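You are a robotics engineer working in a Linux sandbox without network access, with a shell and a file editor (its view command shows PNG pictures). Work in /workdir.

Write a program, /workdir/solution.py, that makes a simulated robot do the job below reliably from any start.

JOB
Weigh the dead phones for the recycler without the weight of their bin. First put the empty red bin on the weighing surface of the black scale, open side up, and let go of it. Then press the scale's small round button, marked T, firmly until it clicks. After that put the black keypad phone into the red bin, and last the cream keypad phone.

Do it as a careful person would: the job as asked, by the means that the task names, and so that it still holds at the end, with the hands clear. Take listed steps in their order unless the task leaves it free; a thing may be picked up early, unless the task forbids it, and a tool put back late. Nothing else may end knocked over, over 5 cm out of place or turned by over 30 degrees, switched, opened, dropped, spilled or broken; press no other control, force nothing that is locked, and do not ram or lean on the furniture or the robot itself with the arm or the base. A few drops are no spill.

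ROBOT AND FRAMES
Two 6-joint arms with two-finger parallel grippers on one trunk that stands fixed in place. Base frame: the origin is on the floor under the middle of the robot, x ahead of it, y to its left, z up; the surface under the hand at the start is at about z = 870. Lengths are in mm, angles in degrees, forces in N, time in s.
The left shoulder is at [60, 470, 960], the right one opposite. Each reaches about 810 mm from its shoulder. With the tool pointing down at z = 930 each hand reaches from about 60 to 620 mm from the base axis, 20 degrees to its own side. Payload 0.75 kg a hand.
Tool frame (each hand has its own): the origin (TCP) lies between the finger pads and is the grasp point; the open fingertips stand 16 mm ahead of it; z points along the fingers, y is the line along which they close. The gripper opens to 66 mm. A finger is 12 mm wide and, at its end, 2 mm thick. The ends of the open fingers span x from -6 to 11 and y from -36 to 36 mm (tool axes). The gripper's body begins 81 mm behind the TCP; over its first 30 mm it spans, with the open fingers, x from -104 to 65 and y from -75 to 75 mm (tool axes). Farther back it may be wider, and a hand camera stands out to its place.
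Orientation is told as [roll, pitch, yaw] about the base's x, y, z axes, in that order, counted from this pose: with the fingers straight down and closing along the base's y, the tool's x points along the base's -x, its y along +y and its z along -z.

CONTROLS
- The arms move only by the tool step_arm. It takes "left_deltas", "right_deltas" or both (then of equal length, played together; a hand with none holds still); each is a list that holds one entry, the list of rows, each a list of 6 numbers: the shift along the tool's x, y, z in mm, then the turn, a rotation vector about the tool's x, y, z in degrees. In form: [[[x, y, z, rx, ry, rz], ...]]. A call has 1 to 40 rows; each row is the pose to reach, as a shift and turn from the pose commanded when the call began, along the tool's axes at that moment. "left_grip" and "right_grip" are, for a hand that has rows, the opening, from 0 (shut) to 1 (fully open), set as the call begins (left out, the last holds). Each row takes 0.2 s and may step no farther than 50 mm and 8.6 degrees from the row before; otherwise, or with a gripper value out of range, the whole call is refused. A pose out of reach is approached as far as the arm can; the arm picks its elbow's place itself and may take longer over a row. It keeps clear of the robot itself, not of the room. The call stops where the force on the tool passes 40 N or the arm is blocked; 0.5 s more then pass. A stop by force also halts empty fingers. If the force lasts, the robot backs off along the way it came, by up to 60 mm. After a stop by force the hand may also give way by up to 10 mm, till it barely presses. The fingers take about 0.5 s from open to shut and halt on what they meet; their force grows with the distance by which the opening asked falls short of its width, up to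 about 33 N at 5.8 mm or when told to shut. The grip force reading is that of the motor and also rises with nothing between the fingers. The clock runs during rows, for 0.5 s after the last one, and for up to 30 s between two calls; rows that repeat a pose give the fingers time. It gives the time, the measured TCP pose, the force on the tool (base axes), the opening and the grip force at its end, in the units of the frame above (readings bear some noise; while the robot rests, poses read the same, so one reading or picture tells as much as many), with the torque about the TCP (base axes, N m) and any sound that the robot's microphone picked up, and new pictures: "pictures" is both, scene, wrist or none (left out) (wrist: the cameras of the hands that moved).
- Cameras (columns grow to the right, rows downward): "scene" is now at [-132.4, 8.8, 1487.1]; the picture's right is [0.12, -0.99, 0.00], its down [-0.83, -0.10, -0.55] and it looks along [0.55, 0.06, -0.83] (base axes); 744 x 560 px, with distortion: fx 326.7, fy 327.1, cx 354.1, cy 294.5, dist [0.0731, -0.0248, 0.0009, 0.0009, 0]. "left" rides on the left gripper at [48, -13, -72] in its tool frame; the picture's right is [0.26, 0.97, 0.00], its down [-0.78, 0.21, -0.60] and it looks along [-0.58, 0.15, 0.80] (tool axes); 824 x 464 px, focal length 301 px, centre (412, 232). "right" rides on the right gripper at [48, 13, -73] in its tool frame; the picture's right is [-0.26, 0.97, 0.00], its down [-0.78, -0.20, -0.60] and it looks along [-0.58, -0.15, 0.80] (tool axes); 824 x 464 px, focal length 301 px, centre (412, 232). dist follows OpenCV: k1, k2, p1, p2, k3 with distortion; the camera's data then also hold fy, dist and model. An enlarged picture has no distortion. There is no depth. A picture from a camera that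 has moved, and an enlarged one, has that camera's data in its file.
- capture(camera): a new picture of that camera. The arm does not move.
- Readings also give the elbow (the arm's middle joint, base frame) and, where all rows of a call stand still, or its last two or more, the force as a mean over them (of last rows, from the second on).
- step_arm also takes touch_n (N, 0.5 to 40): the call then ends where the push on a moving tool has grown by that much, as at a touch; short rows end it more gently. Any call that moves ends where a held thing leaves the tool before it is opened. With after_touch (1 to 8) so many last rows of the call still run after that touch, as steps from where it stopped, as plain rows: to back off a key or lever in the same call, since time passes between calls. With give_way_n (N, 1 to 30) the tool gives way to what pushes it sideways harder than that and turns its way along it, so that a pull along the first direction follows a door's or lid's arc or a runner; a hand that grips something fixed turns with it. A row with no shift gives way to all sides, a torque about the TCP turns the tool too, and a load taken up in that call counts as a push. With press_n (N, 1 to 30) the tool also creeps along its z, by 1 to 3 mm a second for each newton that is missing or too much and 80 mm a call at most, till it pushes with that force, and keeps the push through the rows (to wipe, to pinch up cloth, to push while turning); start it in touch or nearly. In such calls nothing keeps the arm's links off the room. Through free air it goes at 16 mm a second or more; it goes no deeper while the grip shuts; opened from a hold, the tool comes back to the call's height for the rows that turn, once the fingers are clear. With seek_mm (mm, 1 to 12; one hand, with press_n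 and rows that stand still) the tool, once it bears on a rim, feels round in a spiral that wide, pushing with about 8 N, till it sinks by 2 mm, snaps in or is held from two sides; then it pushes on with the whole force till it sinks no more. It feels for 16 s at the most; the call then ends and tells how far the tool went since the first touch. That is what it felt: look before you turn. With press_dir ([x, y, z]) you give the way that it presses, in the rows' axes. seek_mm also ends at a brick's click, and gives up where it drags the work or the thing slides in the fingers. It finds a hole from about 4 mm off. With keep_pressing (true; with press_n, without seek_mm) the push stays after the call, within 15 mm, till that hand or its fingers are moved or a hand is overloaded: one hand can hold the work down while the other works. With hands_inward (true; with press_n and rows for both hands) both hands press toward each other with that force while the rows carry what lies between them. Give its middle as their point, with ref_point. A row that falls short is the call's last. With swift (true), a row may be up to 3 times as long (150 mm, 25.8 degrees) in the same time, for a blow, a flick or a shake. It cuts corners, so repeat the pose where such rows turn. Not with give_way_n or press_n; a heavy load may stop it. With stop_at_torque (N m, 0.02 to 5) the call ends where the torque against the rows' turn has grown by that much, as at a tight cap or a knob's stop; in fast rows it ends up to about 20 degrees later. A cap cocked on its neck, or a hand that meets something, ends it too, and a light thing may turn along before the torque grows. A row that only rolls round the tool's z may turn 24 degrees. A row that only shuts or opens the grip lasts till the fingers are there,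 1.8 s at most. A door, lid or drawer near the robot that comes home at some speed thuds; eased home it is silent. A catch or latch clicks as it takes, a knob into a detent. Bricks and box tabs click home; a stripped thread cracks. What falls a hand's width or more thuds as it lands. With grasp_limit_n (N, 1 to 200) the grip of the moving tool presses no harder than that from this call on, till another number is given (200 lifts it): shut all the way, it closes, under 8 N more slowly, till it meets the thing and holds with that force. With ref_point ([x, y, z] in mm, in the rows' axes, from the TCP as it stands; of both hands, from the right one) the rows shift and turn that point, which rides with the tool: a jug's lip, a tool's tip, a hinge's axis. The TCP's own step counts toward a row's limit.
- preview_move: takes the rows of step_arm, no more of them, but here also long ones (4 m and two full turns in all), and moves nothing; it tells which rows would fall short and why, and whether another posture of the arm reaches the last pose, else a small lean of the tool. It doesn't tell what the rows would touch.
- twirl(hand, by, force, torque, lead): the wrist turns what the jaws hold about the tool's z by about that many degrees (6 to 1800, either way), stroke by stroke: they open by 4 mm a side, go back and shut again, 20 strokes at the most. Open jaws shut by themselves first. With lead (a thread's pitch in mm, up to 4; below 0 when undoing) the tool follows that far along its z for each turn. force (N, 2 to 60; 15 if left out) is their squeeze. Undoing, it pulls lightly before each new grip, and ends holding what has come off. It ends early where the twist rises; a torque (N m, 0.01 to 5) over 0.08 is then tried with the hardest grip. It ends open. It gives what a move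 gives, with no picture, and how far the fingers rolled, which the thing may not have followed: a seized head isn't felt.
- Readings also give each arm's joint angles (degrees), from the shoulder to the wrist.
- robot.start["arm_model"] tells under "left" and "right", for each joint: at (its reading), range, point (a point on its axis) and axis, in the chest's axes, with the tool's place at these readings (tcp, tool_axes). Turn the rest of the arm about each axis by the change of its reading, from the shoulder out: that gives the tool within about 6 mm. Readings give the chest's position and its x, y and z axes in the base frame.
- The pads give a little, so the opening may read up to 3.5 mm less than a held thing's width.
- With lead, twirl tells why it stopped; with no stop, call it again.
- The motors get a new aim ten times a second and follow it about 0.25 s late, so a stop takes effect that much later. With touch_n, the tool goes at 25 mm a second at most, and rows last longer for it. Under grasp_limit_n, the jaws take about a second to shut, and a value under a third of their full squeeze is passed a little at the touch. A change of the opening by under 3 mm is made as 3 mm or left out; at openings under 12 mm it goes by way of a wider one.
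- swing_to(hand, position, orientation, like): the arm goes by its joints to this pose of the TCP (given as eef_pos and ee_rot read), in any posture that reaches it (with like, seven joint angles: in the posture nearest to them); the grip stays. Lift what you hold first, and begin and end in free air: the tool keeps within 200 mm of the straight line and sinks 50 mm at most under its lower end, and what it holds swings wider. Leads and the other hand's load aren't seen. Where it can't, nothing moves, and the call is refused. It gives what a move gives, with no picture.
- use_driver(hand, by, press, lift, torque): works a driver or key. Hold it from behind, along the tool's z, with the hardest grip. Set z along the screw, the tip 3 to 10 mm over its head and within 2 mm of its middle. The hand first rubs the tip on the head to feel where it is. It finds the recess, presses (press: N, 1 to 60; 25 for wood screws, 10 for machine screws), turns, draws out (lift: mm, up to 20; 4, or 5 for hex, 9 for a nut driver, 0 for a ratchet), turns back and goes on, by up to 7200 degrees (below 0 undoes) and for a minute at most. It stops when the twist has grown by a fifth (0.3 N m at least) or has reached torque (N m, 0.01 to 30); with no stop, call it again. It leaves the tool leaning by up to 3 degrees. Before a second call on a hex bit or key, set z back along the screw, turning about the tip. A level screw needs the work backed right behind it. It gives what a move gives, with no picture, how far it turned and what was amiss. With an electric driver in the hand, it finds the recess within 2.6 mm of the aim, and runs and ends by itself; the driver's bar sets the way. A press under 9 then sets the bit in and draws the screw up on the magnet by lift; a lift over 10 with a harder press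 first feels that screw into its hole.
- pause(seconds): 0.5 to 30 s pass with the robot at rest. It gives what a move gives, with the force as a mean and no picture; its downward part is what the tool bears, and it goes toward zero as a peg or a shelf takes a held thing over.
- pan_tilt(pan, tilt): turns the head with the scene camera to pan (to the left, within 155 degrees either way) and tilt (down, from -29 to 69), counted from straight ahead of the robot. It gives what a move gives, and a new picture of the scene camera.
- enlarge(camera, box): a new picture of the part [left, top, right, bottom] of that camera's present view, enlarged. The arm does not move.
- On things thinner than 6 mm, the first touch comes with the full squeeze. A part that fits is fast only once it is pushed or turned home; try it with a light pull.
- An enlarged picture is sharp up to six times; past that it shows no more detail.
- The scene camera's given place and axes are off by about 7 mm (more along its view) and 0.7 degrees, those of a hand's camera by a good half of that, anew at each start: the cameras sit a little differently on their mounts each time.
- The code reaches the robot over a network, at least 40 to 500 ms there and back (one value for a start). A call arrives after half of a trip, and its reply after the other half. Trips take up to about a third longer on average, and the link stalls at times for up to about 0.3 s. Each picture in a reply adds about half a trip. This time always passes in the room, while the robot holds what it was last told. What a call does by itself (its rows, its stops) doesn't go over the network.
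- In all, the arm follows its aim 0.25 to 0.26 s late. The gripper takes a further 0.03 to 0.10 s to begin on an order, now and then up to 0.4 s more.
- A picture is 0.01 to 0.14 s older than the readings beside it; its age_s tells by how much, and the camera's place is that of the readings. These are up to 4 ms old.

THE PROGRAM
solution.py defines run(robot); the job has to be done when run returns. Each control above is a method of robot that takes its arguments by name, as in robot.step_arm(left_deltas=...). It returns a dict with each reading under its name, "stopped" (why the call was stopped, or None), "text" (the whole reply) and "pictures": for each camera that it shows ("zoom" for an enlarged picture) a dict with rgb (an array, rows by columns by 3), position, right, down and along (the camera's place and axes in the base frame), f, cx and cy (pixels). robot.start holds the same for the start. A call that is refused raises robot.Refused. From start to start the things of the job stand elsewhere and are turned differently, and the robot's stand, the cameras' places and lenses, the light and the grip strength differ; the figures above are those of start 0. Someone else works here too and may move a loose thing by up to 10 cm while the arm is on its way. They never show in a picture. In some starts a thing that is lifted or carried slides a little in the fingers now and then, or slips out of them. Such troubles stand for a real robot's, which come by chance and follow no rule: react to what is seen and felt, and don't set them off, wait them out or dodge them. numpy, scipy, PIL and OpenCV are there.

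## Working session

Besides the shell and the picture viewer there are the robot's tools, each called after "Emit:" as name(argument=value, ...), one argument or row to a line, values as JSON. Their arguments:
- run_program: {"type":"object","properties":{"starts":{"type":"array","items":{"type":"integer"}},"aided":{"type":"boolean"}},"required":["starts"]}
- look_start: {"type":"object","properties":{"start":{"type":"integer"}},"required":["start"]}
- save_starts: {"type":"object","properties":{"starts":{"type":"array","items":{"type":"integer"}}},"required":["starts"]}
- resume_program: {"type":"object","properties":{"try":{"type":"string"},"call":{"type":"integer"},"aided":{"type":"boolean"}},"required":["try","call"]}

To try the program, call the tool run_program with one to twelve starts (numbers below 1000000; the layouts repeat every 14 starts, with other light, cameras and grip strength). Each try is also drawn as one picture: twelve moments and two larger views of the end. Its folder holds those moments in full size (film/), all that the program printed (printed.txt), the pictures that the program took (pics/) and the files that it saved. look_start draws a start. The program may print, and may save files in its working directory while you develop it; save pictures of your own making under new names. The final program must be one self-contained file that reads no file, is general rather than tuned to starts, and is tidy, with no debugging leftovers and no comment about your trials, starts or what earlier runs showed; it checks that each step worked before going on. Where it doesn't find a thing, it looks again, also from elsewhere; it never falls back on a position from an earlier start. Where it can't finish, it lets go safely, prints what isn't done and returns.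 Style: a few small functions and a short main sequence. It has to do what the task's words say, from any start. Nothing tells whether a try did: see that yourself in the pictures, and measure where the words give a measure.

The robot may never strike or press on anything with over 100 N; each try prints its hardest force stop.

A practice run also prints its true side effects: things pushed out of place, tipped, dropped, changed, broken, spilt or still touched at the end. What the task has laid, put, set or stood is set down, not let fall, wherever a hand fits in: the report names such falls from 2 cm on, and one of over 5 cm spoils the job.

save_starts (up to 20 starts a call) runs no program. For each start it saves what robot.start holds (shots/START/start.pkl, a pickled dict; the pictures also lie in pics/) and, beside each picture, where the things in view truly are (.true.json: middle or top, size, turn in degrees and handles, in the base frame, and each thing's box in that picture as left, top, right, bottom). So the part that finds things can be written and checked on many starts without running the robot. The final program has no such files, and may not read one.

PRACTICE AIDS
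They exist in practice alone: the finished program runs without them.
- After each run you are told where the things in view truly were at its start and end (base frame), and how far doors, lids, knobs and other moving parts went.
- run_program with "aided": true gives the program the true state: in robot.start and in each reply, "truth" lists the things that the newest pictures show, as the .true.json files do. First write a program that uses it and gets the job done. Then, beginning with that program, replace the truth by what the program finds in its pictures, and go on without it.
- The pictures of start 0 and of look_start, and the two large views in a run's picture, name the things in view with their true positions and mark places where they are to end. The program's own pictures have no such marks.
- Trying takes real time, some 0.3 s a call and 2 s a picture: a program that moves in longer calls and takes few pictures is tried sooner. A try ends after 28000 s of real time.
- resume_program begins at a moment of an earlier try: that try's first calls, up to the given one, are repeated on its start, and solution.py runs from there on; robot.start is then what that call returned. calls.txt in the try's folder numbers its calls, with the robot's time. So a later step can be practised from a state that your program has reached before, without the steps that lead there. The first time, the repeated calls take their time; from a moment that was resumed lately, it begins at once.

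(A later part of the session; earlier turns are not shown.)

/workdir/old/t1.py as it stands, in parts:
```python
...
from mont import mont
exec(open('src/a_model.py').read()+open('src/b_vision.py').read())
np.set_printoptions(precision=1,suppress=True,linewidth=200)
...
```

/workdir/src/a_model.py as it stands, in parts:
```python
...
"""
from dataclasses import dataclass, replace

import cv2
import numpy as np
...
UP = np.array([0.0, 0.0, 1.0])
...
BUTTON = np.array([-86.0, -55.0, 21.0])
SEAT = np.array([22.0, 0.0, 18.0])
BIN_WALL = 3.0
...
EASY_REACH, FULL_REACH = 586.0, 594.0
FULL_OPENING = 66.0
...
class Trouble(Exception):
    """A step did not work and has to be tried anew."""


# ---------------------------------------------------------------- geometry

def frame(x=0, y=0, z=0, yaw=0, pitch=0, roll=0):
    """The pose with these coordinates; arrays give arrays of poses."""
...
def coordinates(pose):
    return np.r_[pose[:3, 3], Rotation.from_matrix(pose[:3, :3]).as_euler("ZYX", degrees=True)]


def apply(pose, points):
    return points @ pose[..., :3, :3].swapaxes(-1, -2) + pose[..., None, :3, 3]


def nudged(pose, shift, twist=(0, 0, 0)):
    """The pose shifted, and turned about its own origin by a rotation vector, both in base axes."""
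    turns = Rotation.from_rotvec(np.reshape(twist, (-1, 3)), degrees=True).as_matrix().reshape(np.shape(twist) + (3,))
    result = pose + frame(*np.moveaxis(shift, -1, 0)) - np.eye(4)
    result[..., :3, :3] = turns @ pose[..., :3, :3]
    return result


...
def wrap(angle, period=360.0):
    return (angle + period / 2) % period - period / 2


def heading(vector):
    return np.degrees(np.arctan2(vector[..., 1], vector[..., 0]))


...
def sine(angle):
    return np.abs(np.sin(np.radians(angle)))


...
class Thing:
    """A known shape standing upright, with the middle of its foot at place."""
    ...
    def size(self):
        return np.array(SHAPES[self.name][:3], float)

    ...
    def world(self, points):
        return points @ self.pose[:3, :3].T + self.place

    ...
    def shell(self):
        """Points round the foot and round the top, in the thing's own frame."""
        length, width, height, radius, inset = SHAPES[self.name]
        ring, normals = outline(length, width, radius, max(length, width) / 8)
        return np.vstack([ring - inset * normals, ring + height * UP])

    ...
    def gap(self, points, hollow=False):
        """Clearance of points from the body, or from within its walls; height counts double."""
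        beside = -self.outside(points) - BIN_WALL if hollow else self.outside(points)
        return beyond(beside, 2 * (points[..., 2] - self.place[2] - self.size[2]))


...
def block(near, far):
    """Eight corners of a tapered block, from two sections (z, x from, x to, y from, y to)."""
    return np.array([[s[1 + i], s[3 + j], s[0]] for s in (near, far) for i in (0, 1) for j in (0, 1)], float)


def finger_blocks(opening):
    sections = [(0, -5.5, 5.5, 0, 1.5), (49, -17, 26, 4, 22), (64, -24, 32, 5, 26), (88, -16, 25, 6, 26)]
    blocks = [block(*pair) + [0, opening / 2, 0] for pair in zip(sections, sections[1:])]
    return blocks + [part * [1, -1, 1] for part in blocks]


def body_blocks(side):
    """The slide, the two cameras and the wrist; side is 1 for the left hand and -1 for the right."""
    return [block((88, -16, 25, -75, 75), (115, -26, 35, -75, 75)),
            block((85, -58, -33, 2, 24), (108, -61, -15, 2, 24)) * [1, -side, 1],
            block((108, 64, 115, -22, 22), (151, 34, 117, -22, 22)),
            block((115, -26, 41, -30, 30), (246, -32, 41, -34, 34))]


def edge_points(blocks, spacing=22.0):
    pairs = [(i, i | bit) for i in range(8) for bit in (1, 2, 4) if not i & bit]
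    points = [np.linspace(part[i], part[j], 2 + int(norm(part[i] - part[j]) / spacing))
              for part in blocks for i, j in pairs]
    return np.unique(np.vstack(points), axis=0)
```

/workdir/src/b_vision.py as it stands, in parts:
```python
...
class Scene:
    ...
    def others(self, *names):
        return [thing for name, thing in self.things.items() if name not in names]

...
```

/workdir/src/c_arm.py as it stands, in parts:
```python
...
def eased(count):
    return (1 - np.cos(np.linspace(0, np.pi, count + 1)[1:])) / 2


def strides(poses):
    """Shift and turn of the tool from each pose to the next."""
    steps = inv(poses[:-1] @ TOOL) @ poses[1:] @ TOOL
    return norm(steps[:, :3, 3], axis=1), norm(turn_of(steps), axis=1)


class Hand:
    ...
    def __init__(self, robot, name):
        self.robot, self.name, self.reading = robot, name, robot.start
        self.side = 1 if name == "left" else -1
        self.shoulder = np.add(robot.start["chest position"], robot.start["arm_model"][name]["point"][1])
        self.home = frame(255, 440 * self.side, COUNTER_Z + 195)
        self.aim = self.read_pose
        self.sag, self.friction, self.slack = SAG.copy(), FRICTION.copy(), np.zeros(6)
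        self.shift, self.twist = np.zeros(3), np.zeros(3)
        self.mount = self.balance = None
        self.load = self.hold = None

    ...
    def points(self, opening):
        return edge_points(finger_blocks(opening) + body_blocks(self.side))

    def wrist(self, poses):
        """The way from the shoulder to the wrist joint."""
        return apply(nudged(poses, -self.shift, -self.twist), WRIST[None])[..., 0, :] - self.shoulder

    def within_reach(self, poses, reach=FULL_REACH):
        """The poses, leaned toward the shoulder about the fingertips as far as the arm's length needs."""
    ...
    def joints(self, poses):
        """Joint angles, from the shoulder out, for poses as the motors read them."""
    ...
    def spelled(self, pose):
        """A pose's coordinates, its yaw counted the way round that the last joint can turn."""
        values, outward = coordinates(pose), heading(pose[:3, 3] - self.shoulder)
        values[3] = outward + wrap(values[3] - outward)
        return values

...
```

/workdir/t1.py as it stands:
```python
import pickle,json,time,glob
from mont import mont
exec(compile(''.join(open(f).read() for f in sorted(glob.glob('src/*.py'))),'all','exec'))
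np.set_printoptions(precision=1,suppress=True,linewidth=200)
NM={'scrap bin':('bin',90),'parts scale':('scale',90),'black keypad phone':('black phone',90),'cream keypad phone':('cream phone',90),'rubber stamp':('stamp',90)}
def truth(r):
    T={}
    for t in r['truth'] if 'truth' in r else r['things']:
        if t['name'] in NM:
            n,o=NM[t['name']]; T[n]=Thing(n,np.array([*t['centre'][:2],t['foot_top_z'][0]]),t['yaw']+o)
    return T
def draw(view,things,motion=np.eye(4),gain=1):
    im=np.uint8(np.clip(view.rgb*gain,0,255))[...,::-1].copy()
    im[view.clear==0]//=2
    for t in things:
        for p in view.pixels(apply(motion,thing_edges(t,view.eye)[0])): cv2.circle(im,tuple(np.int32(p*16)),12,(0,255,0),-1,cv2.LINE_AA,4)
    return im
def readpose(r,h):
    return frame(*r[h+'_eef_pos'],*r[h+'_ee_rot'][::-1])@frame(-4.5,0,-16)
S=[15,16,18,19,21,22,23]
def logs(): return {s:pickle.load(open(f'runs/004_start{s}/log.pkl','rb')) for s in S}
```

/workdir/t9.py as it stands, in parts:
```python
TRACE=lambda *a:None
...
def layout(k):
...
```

View /workdir/v/a.jpg

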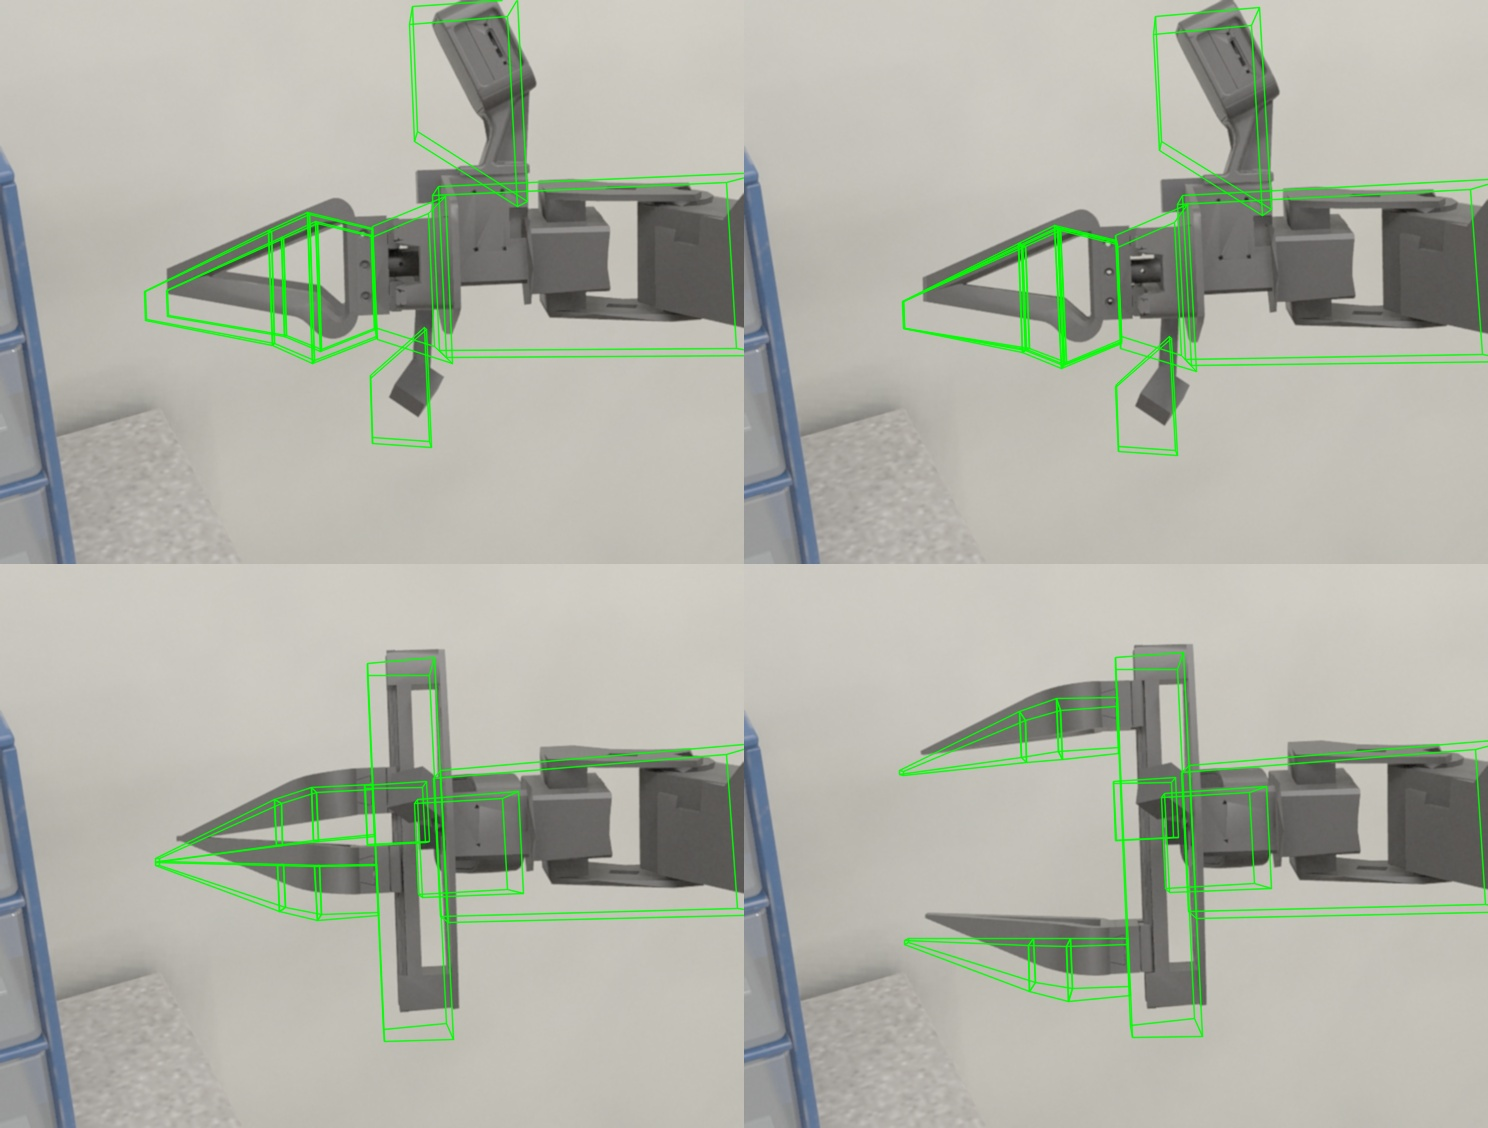

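```bash
cd /workdir && python - <<'EOF'
s=open('src/a_model.py').read()
s=s.replace('''    return [block((88, -16, 25, -75, 75), (115, -26, 35, -75, 75)),
            block((85, -58, -33, 2, 24), (108, -61, -15, 2, 24)) * [1, -side, 1],
            block((108, 64, 115, -22, 22), (151, 34, 117, -22, 22)),''','''    return [block((89, -14, 23, -75, 75), (115, -26, 35, -75, 75)),
            block((90, -51, -43, 2, 24), (102, -58, -28, 2, 24)) * [1, -side, 1],
            block((108, 98, 112, -22, 22), (132, 40, 118, -22, 22)),''')
s=s.replace('(64, -24, 32, 5, 26), (88, -16, 25, 6, 26)]','(66, -24, 32, 5, 26), (89, -14, 23, 6, 26)]')
s=s.replace('''    """A step did not work and has to be tried anew."""
''','''    """A step did not work and has to be tried anew."""


class Lost(Trouble):
    """The hand camera does not find a thing where it was expected."""
''')
open('src/a_model.py','w').write(s)
EOF
cat > src/d_plan.py <<'EOF'
# ---------------------------------------------------------------- planning

HOLD_BOUNDS = [(0, 7.99), (-30, 30), (-45, 45), (-8, 8), (-25, 25)]
SPOT_BOUNDS = [(-0.5, 0.5), (-0.5, 0.5), (-200, 200), (-15, 15), (0, 18)]


@dataclass
class Plan:
    """Which hand takes a thing how, and at which spot of which site it leaves it."""
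    hand: Hand
    hold: np.ndarray
    site: Thing
    spot: np.ndarray
    cost: float


def cheapest(cost, bounds, rounds=80):
    """The parameters within bounds that cost least, and that cost; cost takes one array a parameter."""
    result = differential_evolution(lambda values: cost(*values), bounds, "randtobest1bin", rounds, 16, tol=0,
                                    recombination=0.8, seed=0, polish=False, vectorized=True, updating="deferred")
    return result.x, result.fun


def crowding(points, obstacles, hollow=False, ease=4.5):
    """A cost that rises steeply as sets of points near obstacles, and passes 100 where they touch."""
    gaps = np.array([thing.gap(points, hollow and thing.name == "bin").min(axis=-1) for thing in obstacles]) / ease
    return 100 * np.where(gaps > 0, np.exp(-np.abs(gaps)), 1 - gaps).sum(axis=0)


def strain(hand, poses, opening, obstacles, touched, hollow=False):
    """What speaks against a hand at poses and on its way down to them; only the fingers may meet touched."""
    cost = 4 * (np.maximum(norm(hand.wrist(poses), axis=-1) - EASY_REACH, 0)
                + np.maximum(np.abs(hand.joints(poses)[..., 3:]) - [120, 118, 158], 0).sum(axis=-1))
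    way = np.array([nudged(poses, lift * UP) for lift in ((0, 35, 70) if hollow else (0, 50))])
    cost += crowding(apply(hand.within_reach(way, EASY_REACH), hand.points(opening)), obstacles, hollow).max(axis=0)
    return cost + crowding(apply(poses, hand.body), touched)


def grip_opening(thing):
    return 44.0 if thing.name == "bin" else min(thing.size[1] + 20, FULL_OPENING)


def release_opening(thing):
    return 36.0 if thing.name == "bin" else thing.size[1] + 11


def holds(thing, side, along, lean, roll, skew):
    """Poses of the hand in the frame of the thing it grips, and what speaks against each."""
    side = np.floor(side)
    if thing.name == "bin":
        wall = np.where(side % 2, thing.size[1], thing.size[0]) / 2 - BIN_WALL
        hold = frame(yaw=90 * side) @ frame(wall, along, thing.size[2] - 40, 90 + 180 * (side // 4), lean)
        return hold, 0.8 * np.abs(along) + 0.3 * np.abs(lean) + 6 * (side % 2)
    height = 1.5 + 4 * sine(lean) + thing.size[1] / 2 * sine(roll)
    hold = frame(along * thing.size[0] / 100, 0, height, 180 * (side // 4) + skew, lean, roll)
    return hold, 0.025 * along ** 2 + 0.01 * lean ** 2 + 3 * np.abs(roll) + 1.5 * np.abs(skew)


def spots(thing, site, x, y, yaw, tilt, drop):
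    """Poses in which to let go of a thing on the scale, in the bin or on the counter, and their cost."""
    if site.name == "scale":
        return site.pose @ frame(*SEAT, 180 * np.round(yaw / 180)), 0 * yaw
    fall = drop + thing.size[0] / 2 * sine(tilt)
    room = site.size - (180 if site.name == "counter" else 50)
    cost = 1.2 * fall + 0.1 * fall ** 2
    if site.name == "bin":
        cost = cost + 25 * (thing.name == "black phone") * np.exp(-(y * room[1] / 22) ** 2)
    return site.pose @ frame(x * room[0], y * room[1], fall + BIN_WALL * (site.name == "bin"), yaw, tilt), cost


def pick_cost(hand, scene, thing, poses):
    return strain(hand, poses, grip_opening(thing), scene.others(thing.name), [thing, scene.counter])


def release_cost(hand, scene, thing, site, spot, hold):
    obstacles = [other for other in scene.others(thing.name) if other.name != "scale" or site.name == "counter"]
    return (strain(hand, spot @ hold, release_opening(thing), obstacles, [scene.counter], site.name == "bin")
            + crowding(apply(spot, thing.shell()), obstacles, site.name == "bin", 3.5))


def turning(first, second):
    return np.abs(wrap(heading(first[..., :3, 0]) - heading(second[..., :3, 0])))


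def plan_transfer(hand, scene, thing, site, taker=None):
    """The best way for a hand to take a thing to a site, from where the taker, if any, can take it on."""
    def cost(*values):
        hold, awkward = holds(thing, *values[:5])
        spot, untidy = spots(thing, site, *values[5:10])
        total = (awkward + pick_cost(hand, scene, thing, thing.pose @ hold) + 0.03 * turning(thing.pose, spot)
                 + untidy + release_cost(hand, scene, thing, site, spot, hold))
        if taker:
            flat, (hold, awkward) = spots(thing, site, *values[5:8], 0, 0)[0], holds(thing, 0, 0, values[10], 0, 0)
            total += 5 * awkward + pick_cost(taker, scene, thing, flat @ hold)
            total += crowding(apply(flat, thing.shell()), scene.others(thing.name), ease=10.0)
        return total

    values, least = cheapest(cost, HOLD_BOUNDS + SPOT_BOUNDS + [(-25, 25)] * bool(taker))
    return Plan(hand, holds(thing, *values[:5])[0], site, spots(thing, site, *values[5:10])[0], least)


def plan_release(hand, scene, site, planned):
    """The best spot near the planned one for what the hand holds, as it really holds it."""
    def cost(*values):
        spot, untidy = spots(hand.load, site, *values)
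        return (untidy + release_cost(hand, scene, hand.load, site, spot, hand.hold)
                + 0.2 * (turning(planned, spot) + norm((spot - planned)[..., :2, 3], axis=-1)))

    values, least = cheapest(cost, SPOT_BOUNDS, 50)
    TRACE('release', values, least)
    if least > 180:
        raise Trouble(f"there is no room to set the {hand.load.name} down")
    return spots(hand.load, site, *values)[0]


def plan_press(hand, scene):
    """The best pose for pushing the button down with shut fingers, and its cost."""
    def poses(yaw, lean, roll):
        return scene["scale"].pose @ frame(*BUTTON + 2 * UP, yaw, lean, roll)

    def cost(yaw, lean, roll):
        return (strain(hand, poses(yaw, lean, roll), 0, scene.others("scale"), [scene["scale"]])
                + crowding(apply(poses(yaw, lean, roll), hand.points(0)), [scene["bin"]], ease=9.0)
                + 0.3 * np.abs(yaw) + 0.02 * (lean ** 2 + roll ** 2) + 0.05 * norm(hand.wrist(poses(yaw, lean, roll)), axis=-1))

    values, least = cheapest(cost, [(-40, 40), (-30, 5), (-25, 25)], 40)
    return poses(*values), least


def route(hand, goal, obstacles):
    """Poses from where the hand is to a goal, along a curve bent clear of the obstacles."""
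    start, end, points = hand.spelled(hand.pose), hand.spelled(goal), hand.points(hand.opening)
    if hand.load:
        points = np.vstack([points, apply(inv(hand.hold), hand.load.shell())])

    def curve(times, *bend):
        controls = [start + np.stack([*bend[k:k + 3], *[0 * bend[0]] * 3], -1) for k in (0, 4)]
        controls = [control + (end - start) * np.stack([0 * bend[0] + share] * 3 + [bend[k]] * 3, -1)
                    for control, share, k in zip(controls, (1 / 3, 2 / 3), (3, 7))]
        t = times[:, None, None]
        values = (1 - t) ** 3 * start + 3 * t * (1 - t) * ((1 - t) * controls[0] + t * controls[1]) + t ** 3 * end
        return hand.within_reach(frame(*np.moveaxis(values, -1, 0)))

    def cost(*bend):
        poses = curve(np.linspace(0, 1, 14), *bend)
        length = norm(np.diff(poses[..., :3, 3], axis=0), axis=-1).sum(axis=0)
        inward = np.maximum(230 - poses[..., 0, 3], 0).max(axis=0)
        return 0.03 * length + inward + crowding(apply(poses, points), obstacles, ease=10.0).mean(axis=0)

    bend = np.array([0, 0, 0, 1 / 3, 0, 0, 0, 2 / 3])[:, None]
    if crowding(apply(curve(np.linspace(0, 1, 20), *bend), points), obstacles, ease=10.0).max() > 8:
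        bend = cheapest(cost, [(-250, 60), (-120, 120), (-40, 200), (0, 1)] * 2, 16)[0][:, None]
    poses = curve(np.linspace(0, 1, 40), *bend)[:, 0]
    crowded = crowding(apply(poses, points), obstacles)
    TRACE('route', bend.T, crowded.max(), crowded[[0, -1]])
    if crowded.max() > max(70, 1.1 * crowded[0], 1.1 * crowded[-1]):
        raise Trouble(f"the {hand.name} hand has no clear way")
    shifts, turns = strides(poses)
    return curve(eased(3 + int(max(shifts.sum() / 20, turns.sum() / 4))), *bend)[:, 0]


EOF
python - <<'EOF'
s=open('/workdir/src/c_arm.py').read()
s=s.replace('''        self.aim = self.read_pose
        self.sag''','''        self.body = edge_points(body_blocks(self.side))
        self.aim = self.read_pose
        self.sag''').replace("return edge_points(finger_blocks(opening) + body_blocks(self.side))","return np.vstack([finger_points(round(opening)), self.body])")
open('/workdir/src/c_arm.py','w').write(s)
s=open('/workdir/src/a_model.py').read()
s=s.replace("from dataclasses import dataclass, replace\n","from dataclasses import dataclass, replace\nfrom functools import cache\n")
s+='''@cache
def finger_points(opening):
    return edge_points(finger_blocks(opening))


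'''
open('/workdir/src/a_model.py','w').write(s)
EOF
cat > t10.py <<'EOF'
from t9 import *
def show(p):
    a=coordinates(p.hold); b=coordinates(inv(p.site.pose)@p.spot)
    return f'{p.hand.name[0]} {p.cost:4.0f} hold{np.int32(np.round(a))} {p.site.name[:3]}{np.int32(np.round(b[:5]))}'
if __name__=='__main__':
  for k in map(int,sys.argv[1:]):
    sc,H=layout(k); t0=time.time()
    sc.things['bin']=Thing('bin',sc['scale'].world(SEAT),sc['scale'].yaw)
    P=[(plan_press(h,sc),h) for h in H]; (pp,c),h=min(P,key=lambda x:x[0][1]); print(k,'press',h.name,coordinates(pp)[3:],round(c))
    for n in ['black phone','cream phone']:
      for lim in (55,90,150):
        near=[h for h in H if norm(sc[n].place-h.shoulder)<740]
        P=[plan_transfer(h,sc,sc[n],sc['bin']) for h in near]; p=min(P,key=lambda p:p.cost)
        if p.cost>lim:
            taker=min(H,key=lambda h:norm(sc['bin'].place-h.shoulder))
            p=min([plan_transfer(h,sc,sc[n],sc.counter,taker) for h in near],key=lambda p:p.cost)
        print('  ',n[:5],show(p),[round(q.cost) for q in P])
        c=coordinates(p.spot); sc.things[n]=Thing(n,np.r_[c[:2],891 if p.site.name=='bin' else 870],c[3])
        if p.site.name=='bin': break
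EOF
export OMP_NUM_THREADS=1 OPENBLAS_NUM_THREADS=1; time (python t10.py 0 1 2 3 4 5 6 > v/o1.txt & python t10.py 7 8 9 10 11 12 13 > v/o2.txt; wait); cat v/o1.txt v/o2.txt
```

```text
Traceback (most recent call last):
  File "/workdir/t10.py", line 9, in <module>
    P=[(plan_press(h,sc),h) for h in H]; (pp,c),h=min(P,key=lambda x:x[0][1]); print(k,'press',h.name,coordinates(pp)[3:],round(c))
        ~~~~~~~~~~^^^^^^
  File "all", line 783, in plan_press
  File "all", line 676, in cheapest
ValueError: Please select a valid mutation strategy
Traceback (most recent call last):
  File "/workdir/t10.py", line 9, in <module>
    P=[(plan_press(h,sc),h) for h in H]; (pp,c),h=min(P,key=lambda x:x[0][1]); print(k,'press',h.name,coordinates(pp)[3:],round(c))
        ~~~~~~~~~~^^^^^^
  File "all", line 783, in plan_press
  File "all", line 676, in cheapest
ValueError: Please select a valid mutation strategy

real	0m0.585s
user	0m0.806s
sys	0m0.140s
```

```bash
cd /workdir && python - <<'EOF'
s=open('src/d_plan.py').read()
s=s.replace('''bounds, "randtobest1bin", rounds, 16, tol=0,
                                    recombination=0.8, seed=0, polish=False, vectorized=True, updating="deferred")''','''bounds, strategy="randtobest1bin", maxiter=rounds,
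                                    tol=0, recombination=0.8, seed=0, polish=False, vectorized=True, updating="deferred")''')
open('src/d_plan.py','w').write(s)
EOF
export OMP_NUM_THREADS=1 OPENBLAS_NUM_THREADS=1; time (python t10.py 0 1 2 3 4 5 6 > v/o1.txt 2>&1 & python t10.py 7 8 9 10 11 12 13 > v/o2.txt 2>&1; wait); cat v/o1.txt v/o2.txt | tail -70
```

```text
0 press right [  7.  -20.4   1.1] 40
   black r   51 hold[  5   0   4 -19  44   0] cou[-199  152    0 -126    0] [132]
   black l   23 hold[ 2  0  2  0  5 -1] bin[ -2  28   7 178   1] [23, 83]
   cream r   18 hold[ -1   0   4 180  36   0] cou[-200  139    0   45    0] [367, 85]
   cream l   60 hold[ -11    0    4 -178   30    0] bin[ -2 -30  15 -84  15] [60, 102]
1 press right [  3.  -20.3   1.3] 41
   black r   26 hold[   5    0    4 -179  -42    0] cou[-194  172    1 -120    0] [111]
   black l   25 hold[6 0 2 0 5 0] bin[   0   29    8 -167   -1] [25, 113]
   cream r   27 hold[  -2    0    4 -175   40    0] cou[-199  166    1   45   -1] [83]
   cream l   47 hold[ -3   0   4   0 -32   0] bin[  4 -28  14 -77  14] [47, 118]
2 press right [  2.  -20.3   1.2] 37
   black r   25 hold[ -6   0   3 180   3   2] bin[  0 -30   4   0   1] [25]
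   cream r   49 hold[  0   0   4   0 -31   0] bin[ 2 29 15 74 12] [49]
3 press left [  0.  -20.2  -1.4] 41
   black r   37 hold[-17   0   4 180  41   0] cou[-200  159    2   50   -2] [100]
   black l   18 hold[ -2   0   2 180  -1   0] bin[ 3 29  5 44 -1] [18]
   cream l   45 hold[   3    0    4 -180  -30    0] bin[ 12 -38  14 129 -14] [45, 108]
4 press right [  1.  -20.2   1.4] 41
   black r   80 hold[  5   0   7  20 -41   8] cou[-200  153    1   25   -1] [125]
   black l   27 hold[ -13    0    2 -180    4    0] bin[ -2  29   8 -92   1] [27, 93]
   cream l   32 hold[  6   0   5 180 -26  -5] cou[-176  204    0  177    0] [91, 112]
   cream l   69 hold[ -4   0   4   0 -38   0] bin[ 20 -36  16 -58  15] [69]
5 press left [  5.  -20.1  -1.5] 40
   black r   54 hold[ 3  0  2  0 -7  0] cou[-139 -183    0   98    0] [160]
   black l   48 hold[  6   0   3 179 -24   0] bin[  2 -26  11  93  -8] [48, 173]
   cream l    1 hold[  1   0   2 180  -5   0] cou[-200  207    0  112    0] [73, 175]
   cream l   66 hold[-2  0  2  0 -1  0] bin[-1 32 21 92 13] [66]
6 press right [  4.  -20.3   1.3] 38
   black r   23 hold[  8   0   2 179  -7   0] bin[ -2 -29   7 -86  -3] [23]
   cream r    9 hold[   3    0    3 -180  -14    0] cou[   6 -210    0 -122    0] [78]
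   cream r   76 hold[2 0 2 0 4 0] bin[  -9  -23   22 -178    1] [76]
7 press left [  0.  -20.3  -1.3] 38
   black r   79 hold[  -1    0    2 -180    7    0] cou[-107 -191    1  139   -1] [269]
   black l   51 hold[   1    0    3 -180  -27    0] bin[  1 -26  12  85 -10] [51, 288]
   cream l   11 hold[ 6  0  2  0 10  0] cou[-193  209    0 -171    0] [77, 334]
   cream l   61 hold[   5    0    2 -180    9    0] bin[-2 42 16 91 14] [61]
8 press right [ -5.  -20.    1.6] 38
   black r   50 hold[   5    0    5 -179  -21    5] bin[   9   28    5 -125   -1] [50]
   cream r   76 hold[ 14   0   4 -23  39   0] cou[  14 -210    0 -116    0] [124, 82]
   cream r   51 hold[  -2    0    2 -180  -11    0] bin[ -3 -36  16  95 -15] [51]
9 press right [ -2.  -20.2   1.4] 37
   black r   35 hold[13  0  2 -1  7  0] bin[  1 -26   8 -84  -2] [35]
   cream r    0 hold[0 0 2 0 0 0] cou[ -60 -206    0    0    0] [72]
   cream r   71 hold[-2  0  2  0 -4  0] bin[  6 -13  22   2   1] [71]
10 press right [ -3.  -20.2   1.4] 40
   black r   18 hold[ -3   0   4   0 -36   0] cou[-200  155    0   57    0] [82]
   black r   68 hold[ -5   0   7   0 -34   7] bin[11 24  9 56  5] [74, 68]
   cream r   35 hold[  -8    0    4 -180  -33   -1] cou[-199  148    6 -120    6] [86]
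   cream l   88 hold[ -5   0   4   0 -33  -1] bin[ 18 -19  21 -62   4] [88, 103]
11 press right [ -2.  -20.3   1.3] 40
   black r    5 hold[ 5  0  2  0 14  0] cou[ -21 -210    0  -49    0] [70]
   black r   52 hold[ -14    0    2 -180  -12    0] bin[   3  -24   13 -126   10] [52]
   cream r    5 hold[  -3    0    3 -180   15    0] cou[-107 -208    0  127    0] [86]
   cream r   89 hold[ -6   0   4   1 -30   0] bin[18 10 22 59  2] [89]
12 press right [  5.  -20.5   0.8] 40
   black r   11 hold[   3    0    2 -180  -10    0] cou[  -5 -209    1 -138    1] [88]
   black r   12 hold[ 2  0  2  0 11  0] cou[  -5 -208    1 -134    0] [121]
   black r   98 hold[ -24    0    3 -178  -20    0] bin[   8  -23   21 -131   14] [98]
   cream r    0 hold[0 0 2 0 1 0] cou[ -79 -208    0  -74    0] [114]
   cream r    0 hold[1 0 2 0 0 0] cou[ -80 -209    0  -74    0] [114]
   cream r  124 hold[ -6   0   3 179 -28   0] bin[  12   -3   27 -123    8] [124]
13 press right [ -2.  -20.3   1.3] 42
   black r   27 hold[ -8   0   4   0 -45   0] cou[-199  158    1   56   -1] [115]
   black l   69 hold[ 21   0   3   1 -14   0] bin[  2  24  15 -57 -13] [69]
   cream r   27 hold[ -3   0   4   0 -43   0] cou[-200  150    2   57   -2] [125, 133]
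   cream l    1 hold[1 0 2 0 0 0] cou[-196  199    0   56    0] [121, 141]
   cream l   96 hold[ -5   0   4   0 -34   0] bin[ 16  -8  23 -59   4] [96]
real	2m48.101s
user	4m43.532s
sys	0m30.362s
```

```bash
cd /workdir; ls; wc -l src/*.py; cat src/a_model.py
```

```text
an2.py
an3.py
an4.py
an5.py
an6.py
ana.py
devlib.py
e1.py
e2.py
e3.py
mont.py
old
pics
runs
shots
solution.py
src
start0
t1.py
t10.py
t11.py
t2.py
t3.py
t4.py
t5.py
t6.py
t7.py
t8.py
t9.py
v
  206 src/a_model.py
  294 src/b_vision.py
  157 src/c_arm.py
  161 src/d_plan.py
  818 total
"""Put the red bin on the scale, tare it, then put the black and the cream phone in the bin.

Lengths are in mm, angles in degrees and poses 4x4 matrices. The head camera surveys the counter;
near each target the hand camera measures how far the hand really is from where its motors report it.
The hand frame has its origin between the fingertips, z up the fingers and y along their closing line.
"""
from dataclasses import dataclass, replace
from functools import cache

import cv2
import numpy as np
from numpy.linalg import inv, norm
from scipy.optimize import differential_evolution
from scipy.spatial.transform import Rotation

UP = np.array([0.0, 0.0, 1.0])
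COUNTER_Z = 870.0
OVERHEAD_Z = COUNTER_Z + 135

# Extent along the thing's own x, y and z, radius of its corners, and how far its foot is set in.
SHAPES = {
    "bin": (150, 200, 90, 10, 3.5),
    "scale": (220, 170, 18, 20, 2),
    "display": (24, 60, 0, 0, 0),
    "black phone": (108, 47, 14, 9, 2),
    "cream phone": (90, 36, 12, 8, 2),
    "stamp": (36, 64, 78, 6, 0),
    "cabinet": (160, 392, 296, 2, 0),
    "counter": (580, 600, 0, 0, 0),
}
# Marks on top faces: middle x and y, then extent along x and y.
MARKS = {"scale": (-86, 0, 24, 60), "cream phone": (19.5, 0, 38, 29.5)}
# Points of the scale in its own frame, whose x points away from the display.
DISPLAY = np.array([-86.0, 0.0, 18.0])
BUTTON = np.array([-86.0, -55.0, 21.0])
SEAT = np.array([22.0, 0.0, 18.0])
BIN_WALL = 3.0
# The middle of the counter in the cabinet's frame.
COUNTER_MIDDLE = np.array([-190.0, 0.0, 0.0])

# The robot's tool frame and its wrist joint in the hand frame.
TOOL = np.array([[-1.0, 0, 0, 4.5], [0, 1, 0, 0], [0, 0, -1, 16], [0, 0, 0, 1]])
WRIST = np.array([4.5, 0.0, 216.0])
UPPER_ARM, FOREARM = 306.0, 300.0
# How far the wrist may get from the shoulder in a plan, and in a move.
EASY_REACH, FULL_REACH = 586.0, 594.0
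FULL_OPENING = 66.0
# How far each joint trails its aim through friction, either way, and through sag.
FRICTION = np.array([0.2, 1.25, 0.8, 0.3, 0.5, 0.27])
SAG = np.array([0.0, -0.8, 0.0, 0.0, -0.1, 0.0])


class Trouble(Exception):
    """A step did not work and has to be tried anew."""


class Lost(Trouble):
    """The hand camera does not find a thing where it was expected."""


# ---------------------------------------------------------------- geometry

def frame(x=0, y=0, z=0, yaw=0, pitch=0, roll=0):
    """The pose with these coordinates; arrays give arrays of poses."""
    values = np.stack(np.broadcast_arrays(x, y, z, yaw, pitch, roll), axis=-1)
    pose = np.zeros(values.shape[:-1] + (4, 4))
    turns = Rotation.from_euler("ZYX", values[..., 3:].reshape(-1, 3), degrees=True)
    pose[..., :3, :3] = turns.as_matrix().reshape(values.shape[:-1] + (3, 3))
    pose[..., :3, 3], pose[..., 3, 3] = values[..., :3], 1
    return pose


def coordinates(pose):
    return np.r_[pose[:3, 3], Rotation.from_matrix(pose[:3, :3]).as_euler("ZYX", degrees=True)]


def apply(pose, points):
    return points @ pose[..., :3, :3].swapaxes(-1, -2) + pose[..., None, :3, 3]


def nudged(pose, shift, twist=(0, 0, 0)):
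    """The pose shifted, and turned about its own origin by a rotation vector, both in base axes."""
    turns = Rotation.from_rotvec(np.reshape(twist, (-1, 3)), degrees=True).as_matrix().reshape(np.shape(twist) + (3,))
    result = pose + frame(*np.moveaxis(shift, -1, 0)) - np.eye(4)
    result[..., :3, :3] = turns @ pose[..., :3, :3]
    return result


def turn_of(pose):
    return Rotation.from_matrix(pose[..., :3, :3]).as_rotvec(degrees=True)


def wrap(angle, period=360.0):
    return (angle + period / 2) % period - period / 2


def heading(vector):
    return np.degrees(np.arctan2(vector[..., 1], vector[..., 0]))


def unit(vector):
    return vector / (norm(vector, axis=-1, keepdims=True) + 1e-9)


def sine(angle):
    return np.abs(np.sin(np.radians(angle)))


def outline(length, width, radius, spacing=3.0):
    """Points round a rounded rectangle in the plane z = 0, and their outward normals."""
    points, normals = [], []
    corners = np.array([[1, -1, 0], [1, 1, 0], [-1, 1, 0], [-1, -1, 0]]) * [length / 2 - radius, width / 2 - radius, 0]
    for side in range(4):
        first, last = corners[side], corners[(side + 1) % 4]
        count = max(2, int(norm(last - first) / spacing))
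        angles = np.r_[np.zeros(count), np.linspace(0, 90, int(1.5 * radius / spacing) + 2)[1:-1]] + 90 * side
        middles = np.linspace(first, last, count)[np.minimum(np.arange(len(angles)), count - 1)]
        normals.append(frame(yaw=angles)[:, :3, 0])
        points.append(middles + radius * normals[-1])
    return np.vstack(points), np.vstack(normals)


@dataclass
class Thing:
    """A known shape standing upright, with the middle of its foot at place."""
    name: str
    place: np.ndarray
    yaw: float = 0.0
    face_up: bool = True

    @property
    def size(self):
        return np.array(SHAPES[self.name][:3], float)

    @property
    def pose(self):
        return frame(*self.place, self.yaw)

    @property
    def mark(self):
        return MARKS.get(self.name) if self.face_up else None

    def world(self, points):
        return points @ self.pose[:3, :3].T + self.place

    def local(self, points):
        return (points - self.place) @ self.pose[:3, :3]

    def shell(self):
        """Points round the foot and round the top, in the thing's own frame."""
        length, width, height, radius, inset = SHAPES[self.name]
        ring, normals = outline(length, width, radius, max(length, width) / 8)
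        return np.vstack([ring - inset * normals, ring + height * UP])

    def body(self):
        return self.world(self.shell())

    def outside(self, points):
        """How far points lie outside the footprint; below zero they lie within it."""
        radius, local = SHAPES[self.name][3], self.local(points)
        along, across = (np.abs(local[..., k]) - (self.size[k] / 2 - radius) for k in (0, 1))
        return beyond(along, across) - radius

    def gap(self, points, hollow=False):
        """Clearance of points from the body, or from within its walls; height counts double."""
        beside = -self.outside(points) - BIN_WALL if hollow else self.outside(points)
        return beyond(beside, 2 * (points[..., 2] - self.place[2] - self.size[2]))


def beyond(first, second):
    """Signed distance from a corner, given the signed distances from its two faces."""
    return (np.sqrt(np.maximum(first, 0) ** 2 + np.maximum(second, 0) ** 2)
            + np.minimum(np.maximum(first, second), 0))


def block(near, far):
    """Eight corners of a tapered block, from two sections (z, x from, x to, y from, y to)."""
    return np.array([[s[1 + i], s[3 + j], s[0]] for s in (near, far) for i in (0, 1) for j in (0, 1)], float)


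def finger_blocks(opening):
    sections = [(0, -5.5, 5.5, 0, 1.5), (49, -17, 26, 4, 22), (66, -24, 32, 5, 26), (89, -14, 23, 6, 26)]
    blocks = [block(*pair) + [0, opening / 2, 0] for pair in zip(sections, sections[1:])]
    return blocks + [part * [1, -1, 1] for part in blocks]


def body_blocks(side):
    """The slide, the two cameras and the wrist; side is 1 for the left hand and -1 for the right."""
    return [block((89, -14, 23, -75, 75), (115, -26, 35, -75, 75)),
            block((90, -51, -43, 2, 24), (102, -58, -28, 2, 24)) * [1, -side, 1],
            block((108, 98, 112, -22, 22), (132, 40, 118, -22, 22)),
            block((115, -26, 41, -30, 30), (246, -32, 41, -34, 34))]


def edge_points(blocks, spacing=22.0):
    pairs = [(i, i | bit) for i in range(8) for bit in (1, 2, 4) if not i & bit]
    points = [np.linspace(part[i], part[j], 2 + int(norm(part[i] - part[j]) / spacing))
              for part in blocks for i, j in pairs]
    return np.unique(np.vstack(points), axis=0)


@cache
def finger_points(opening):
    return edge_points(finger_blocks(opening))
```

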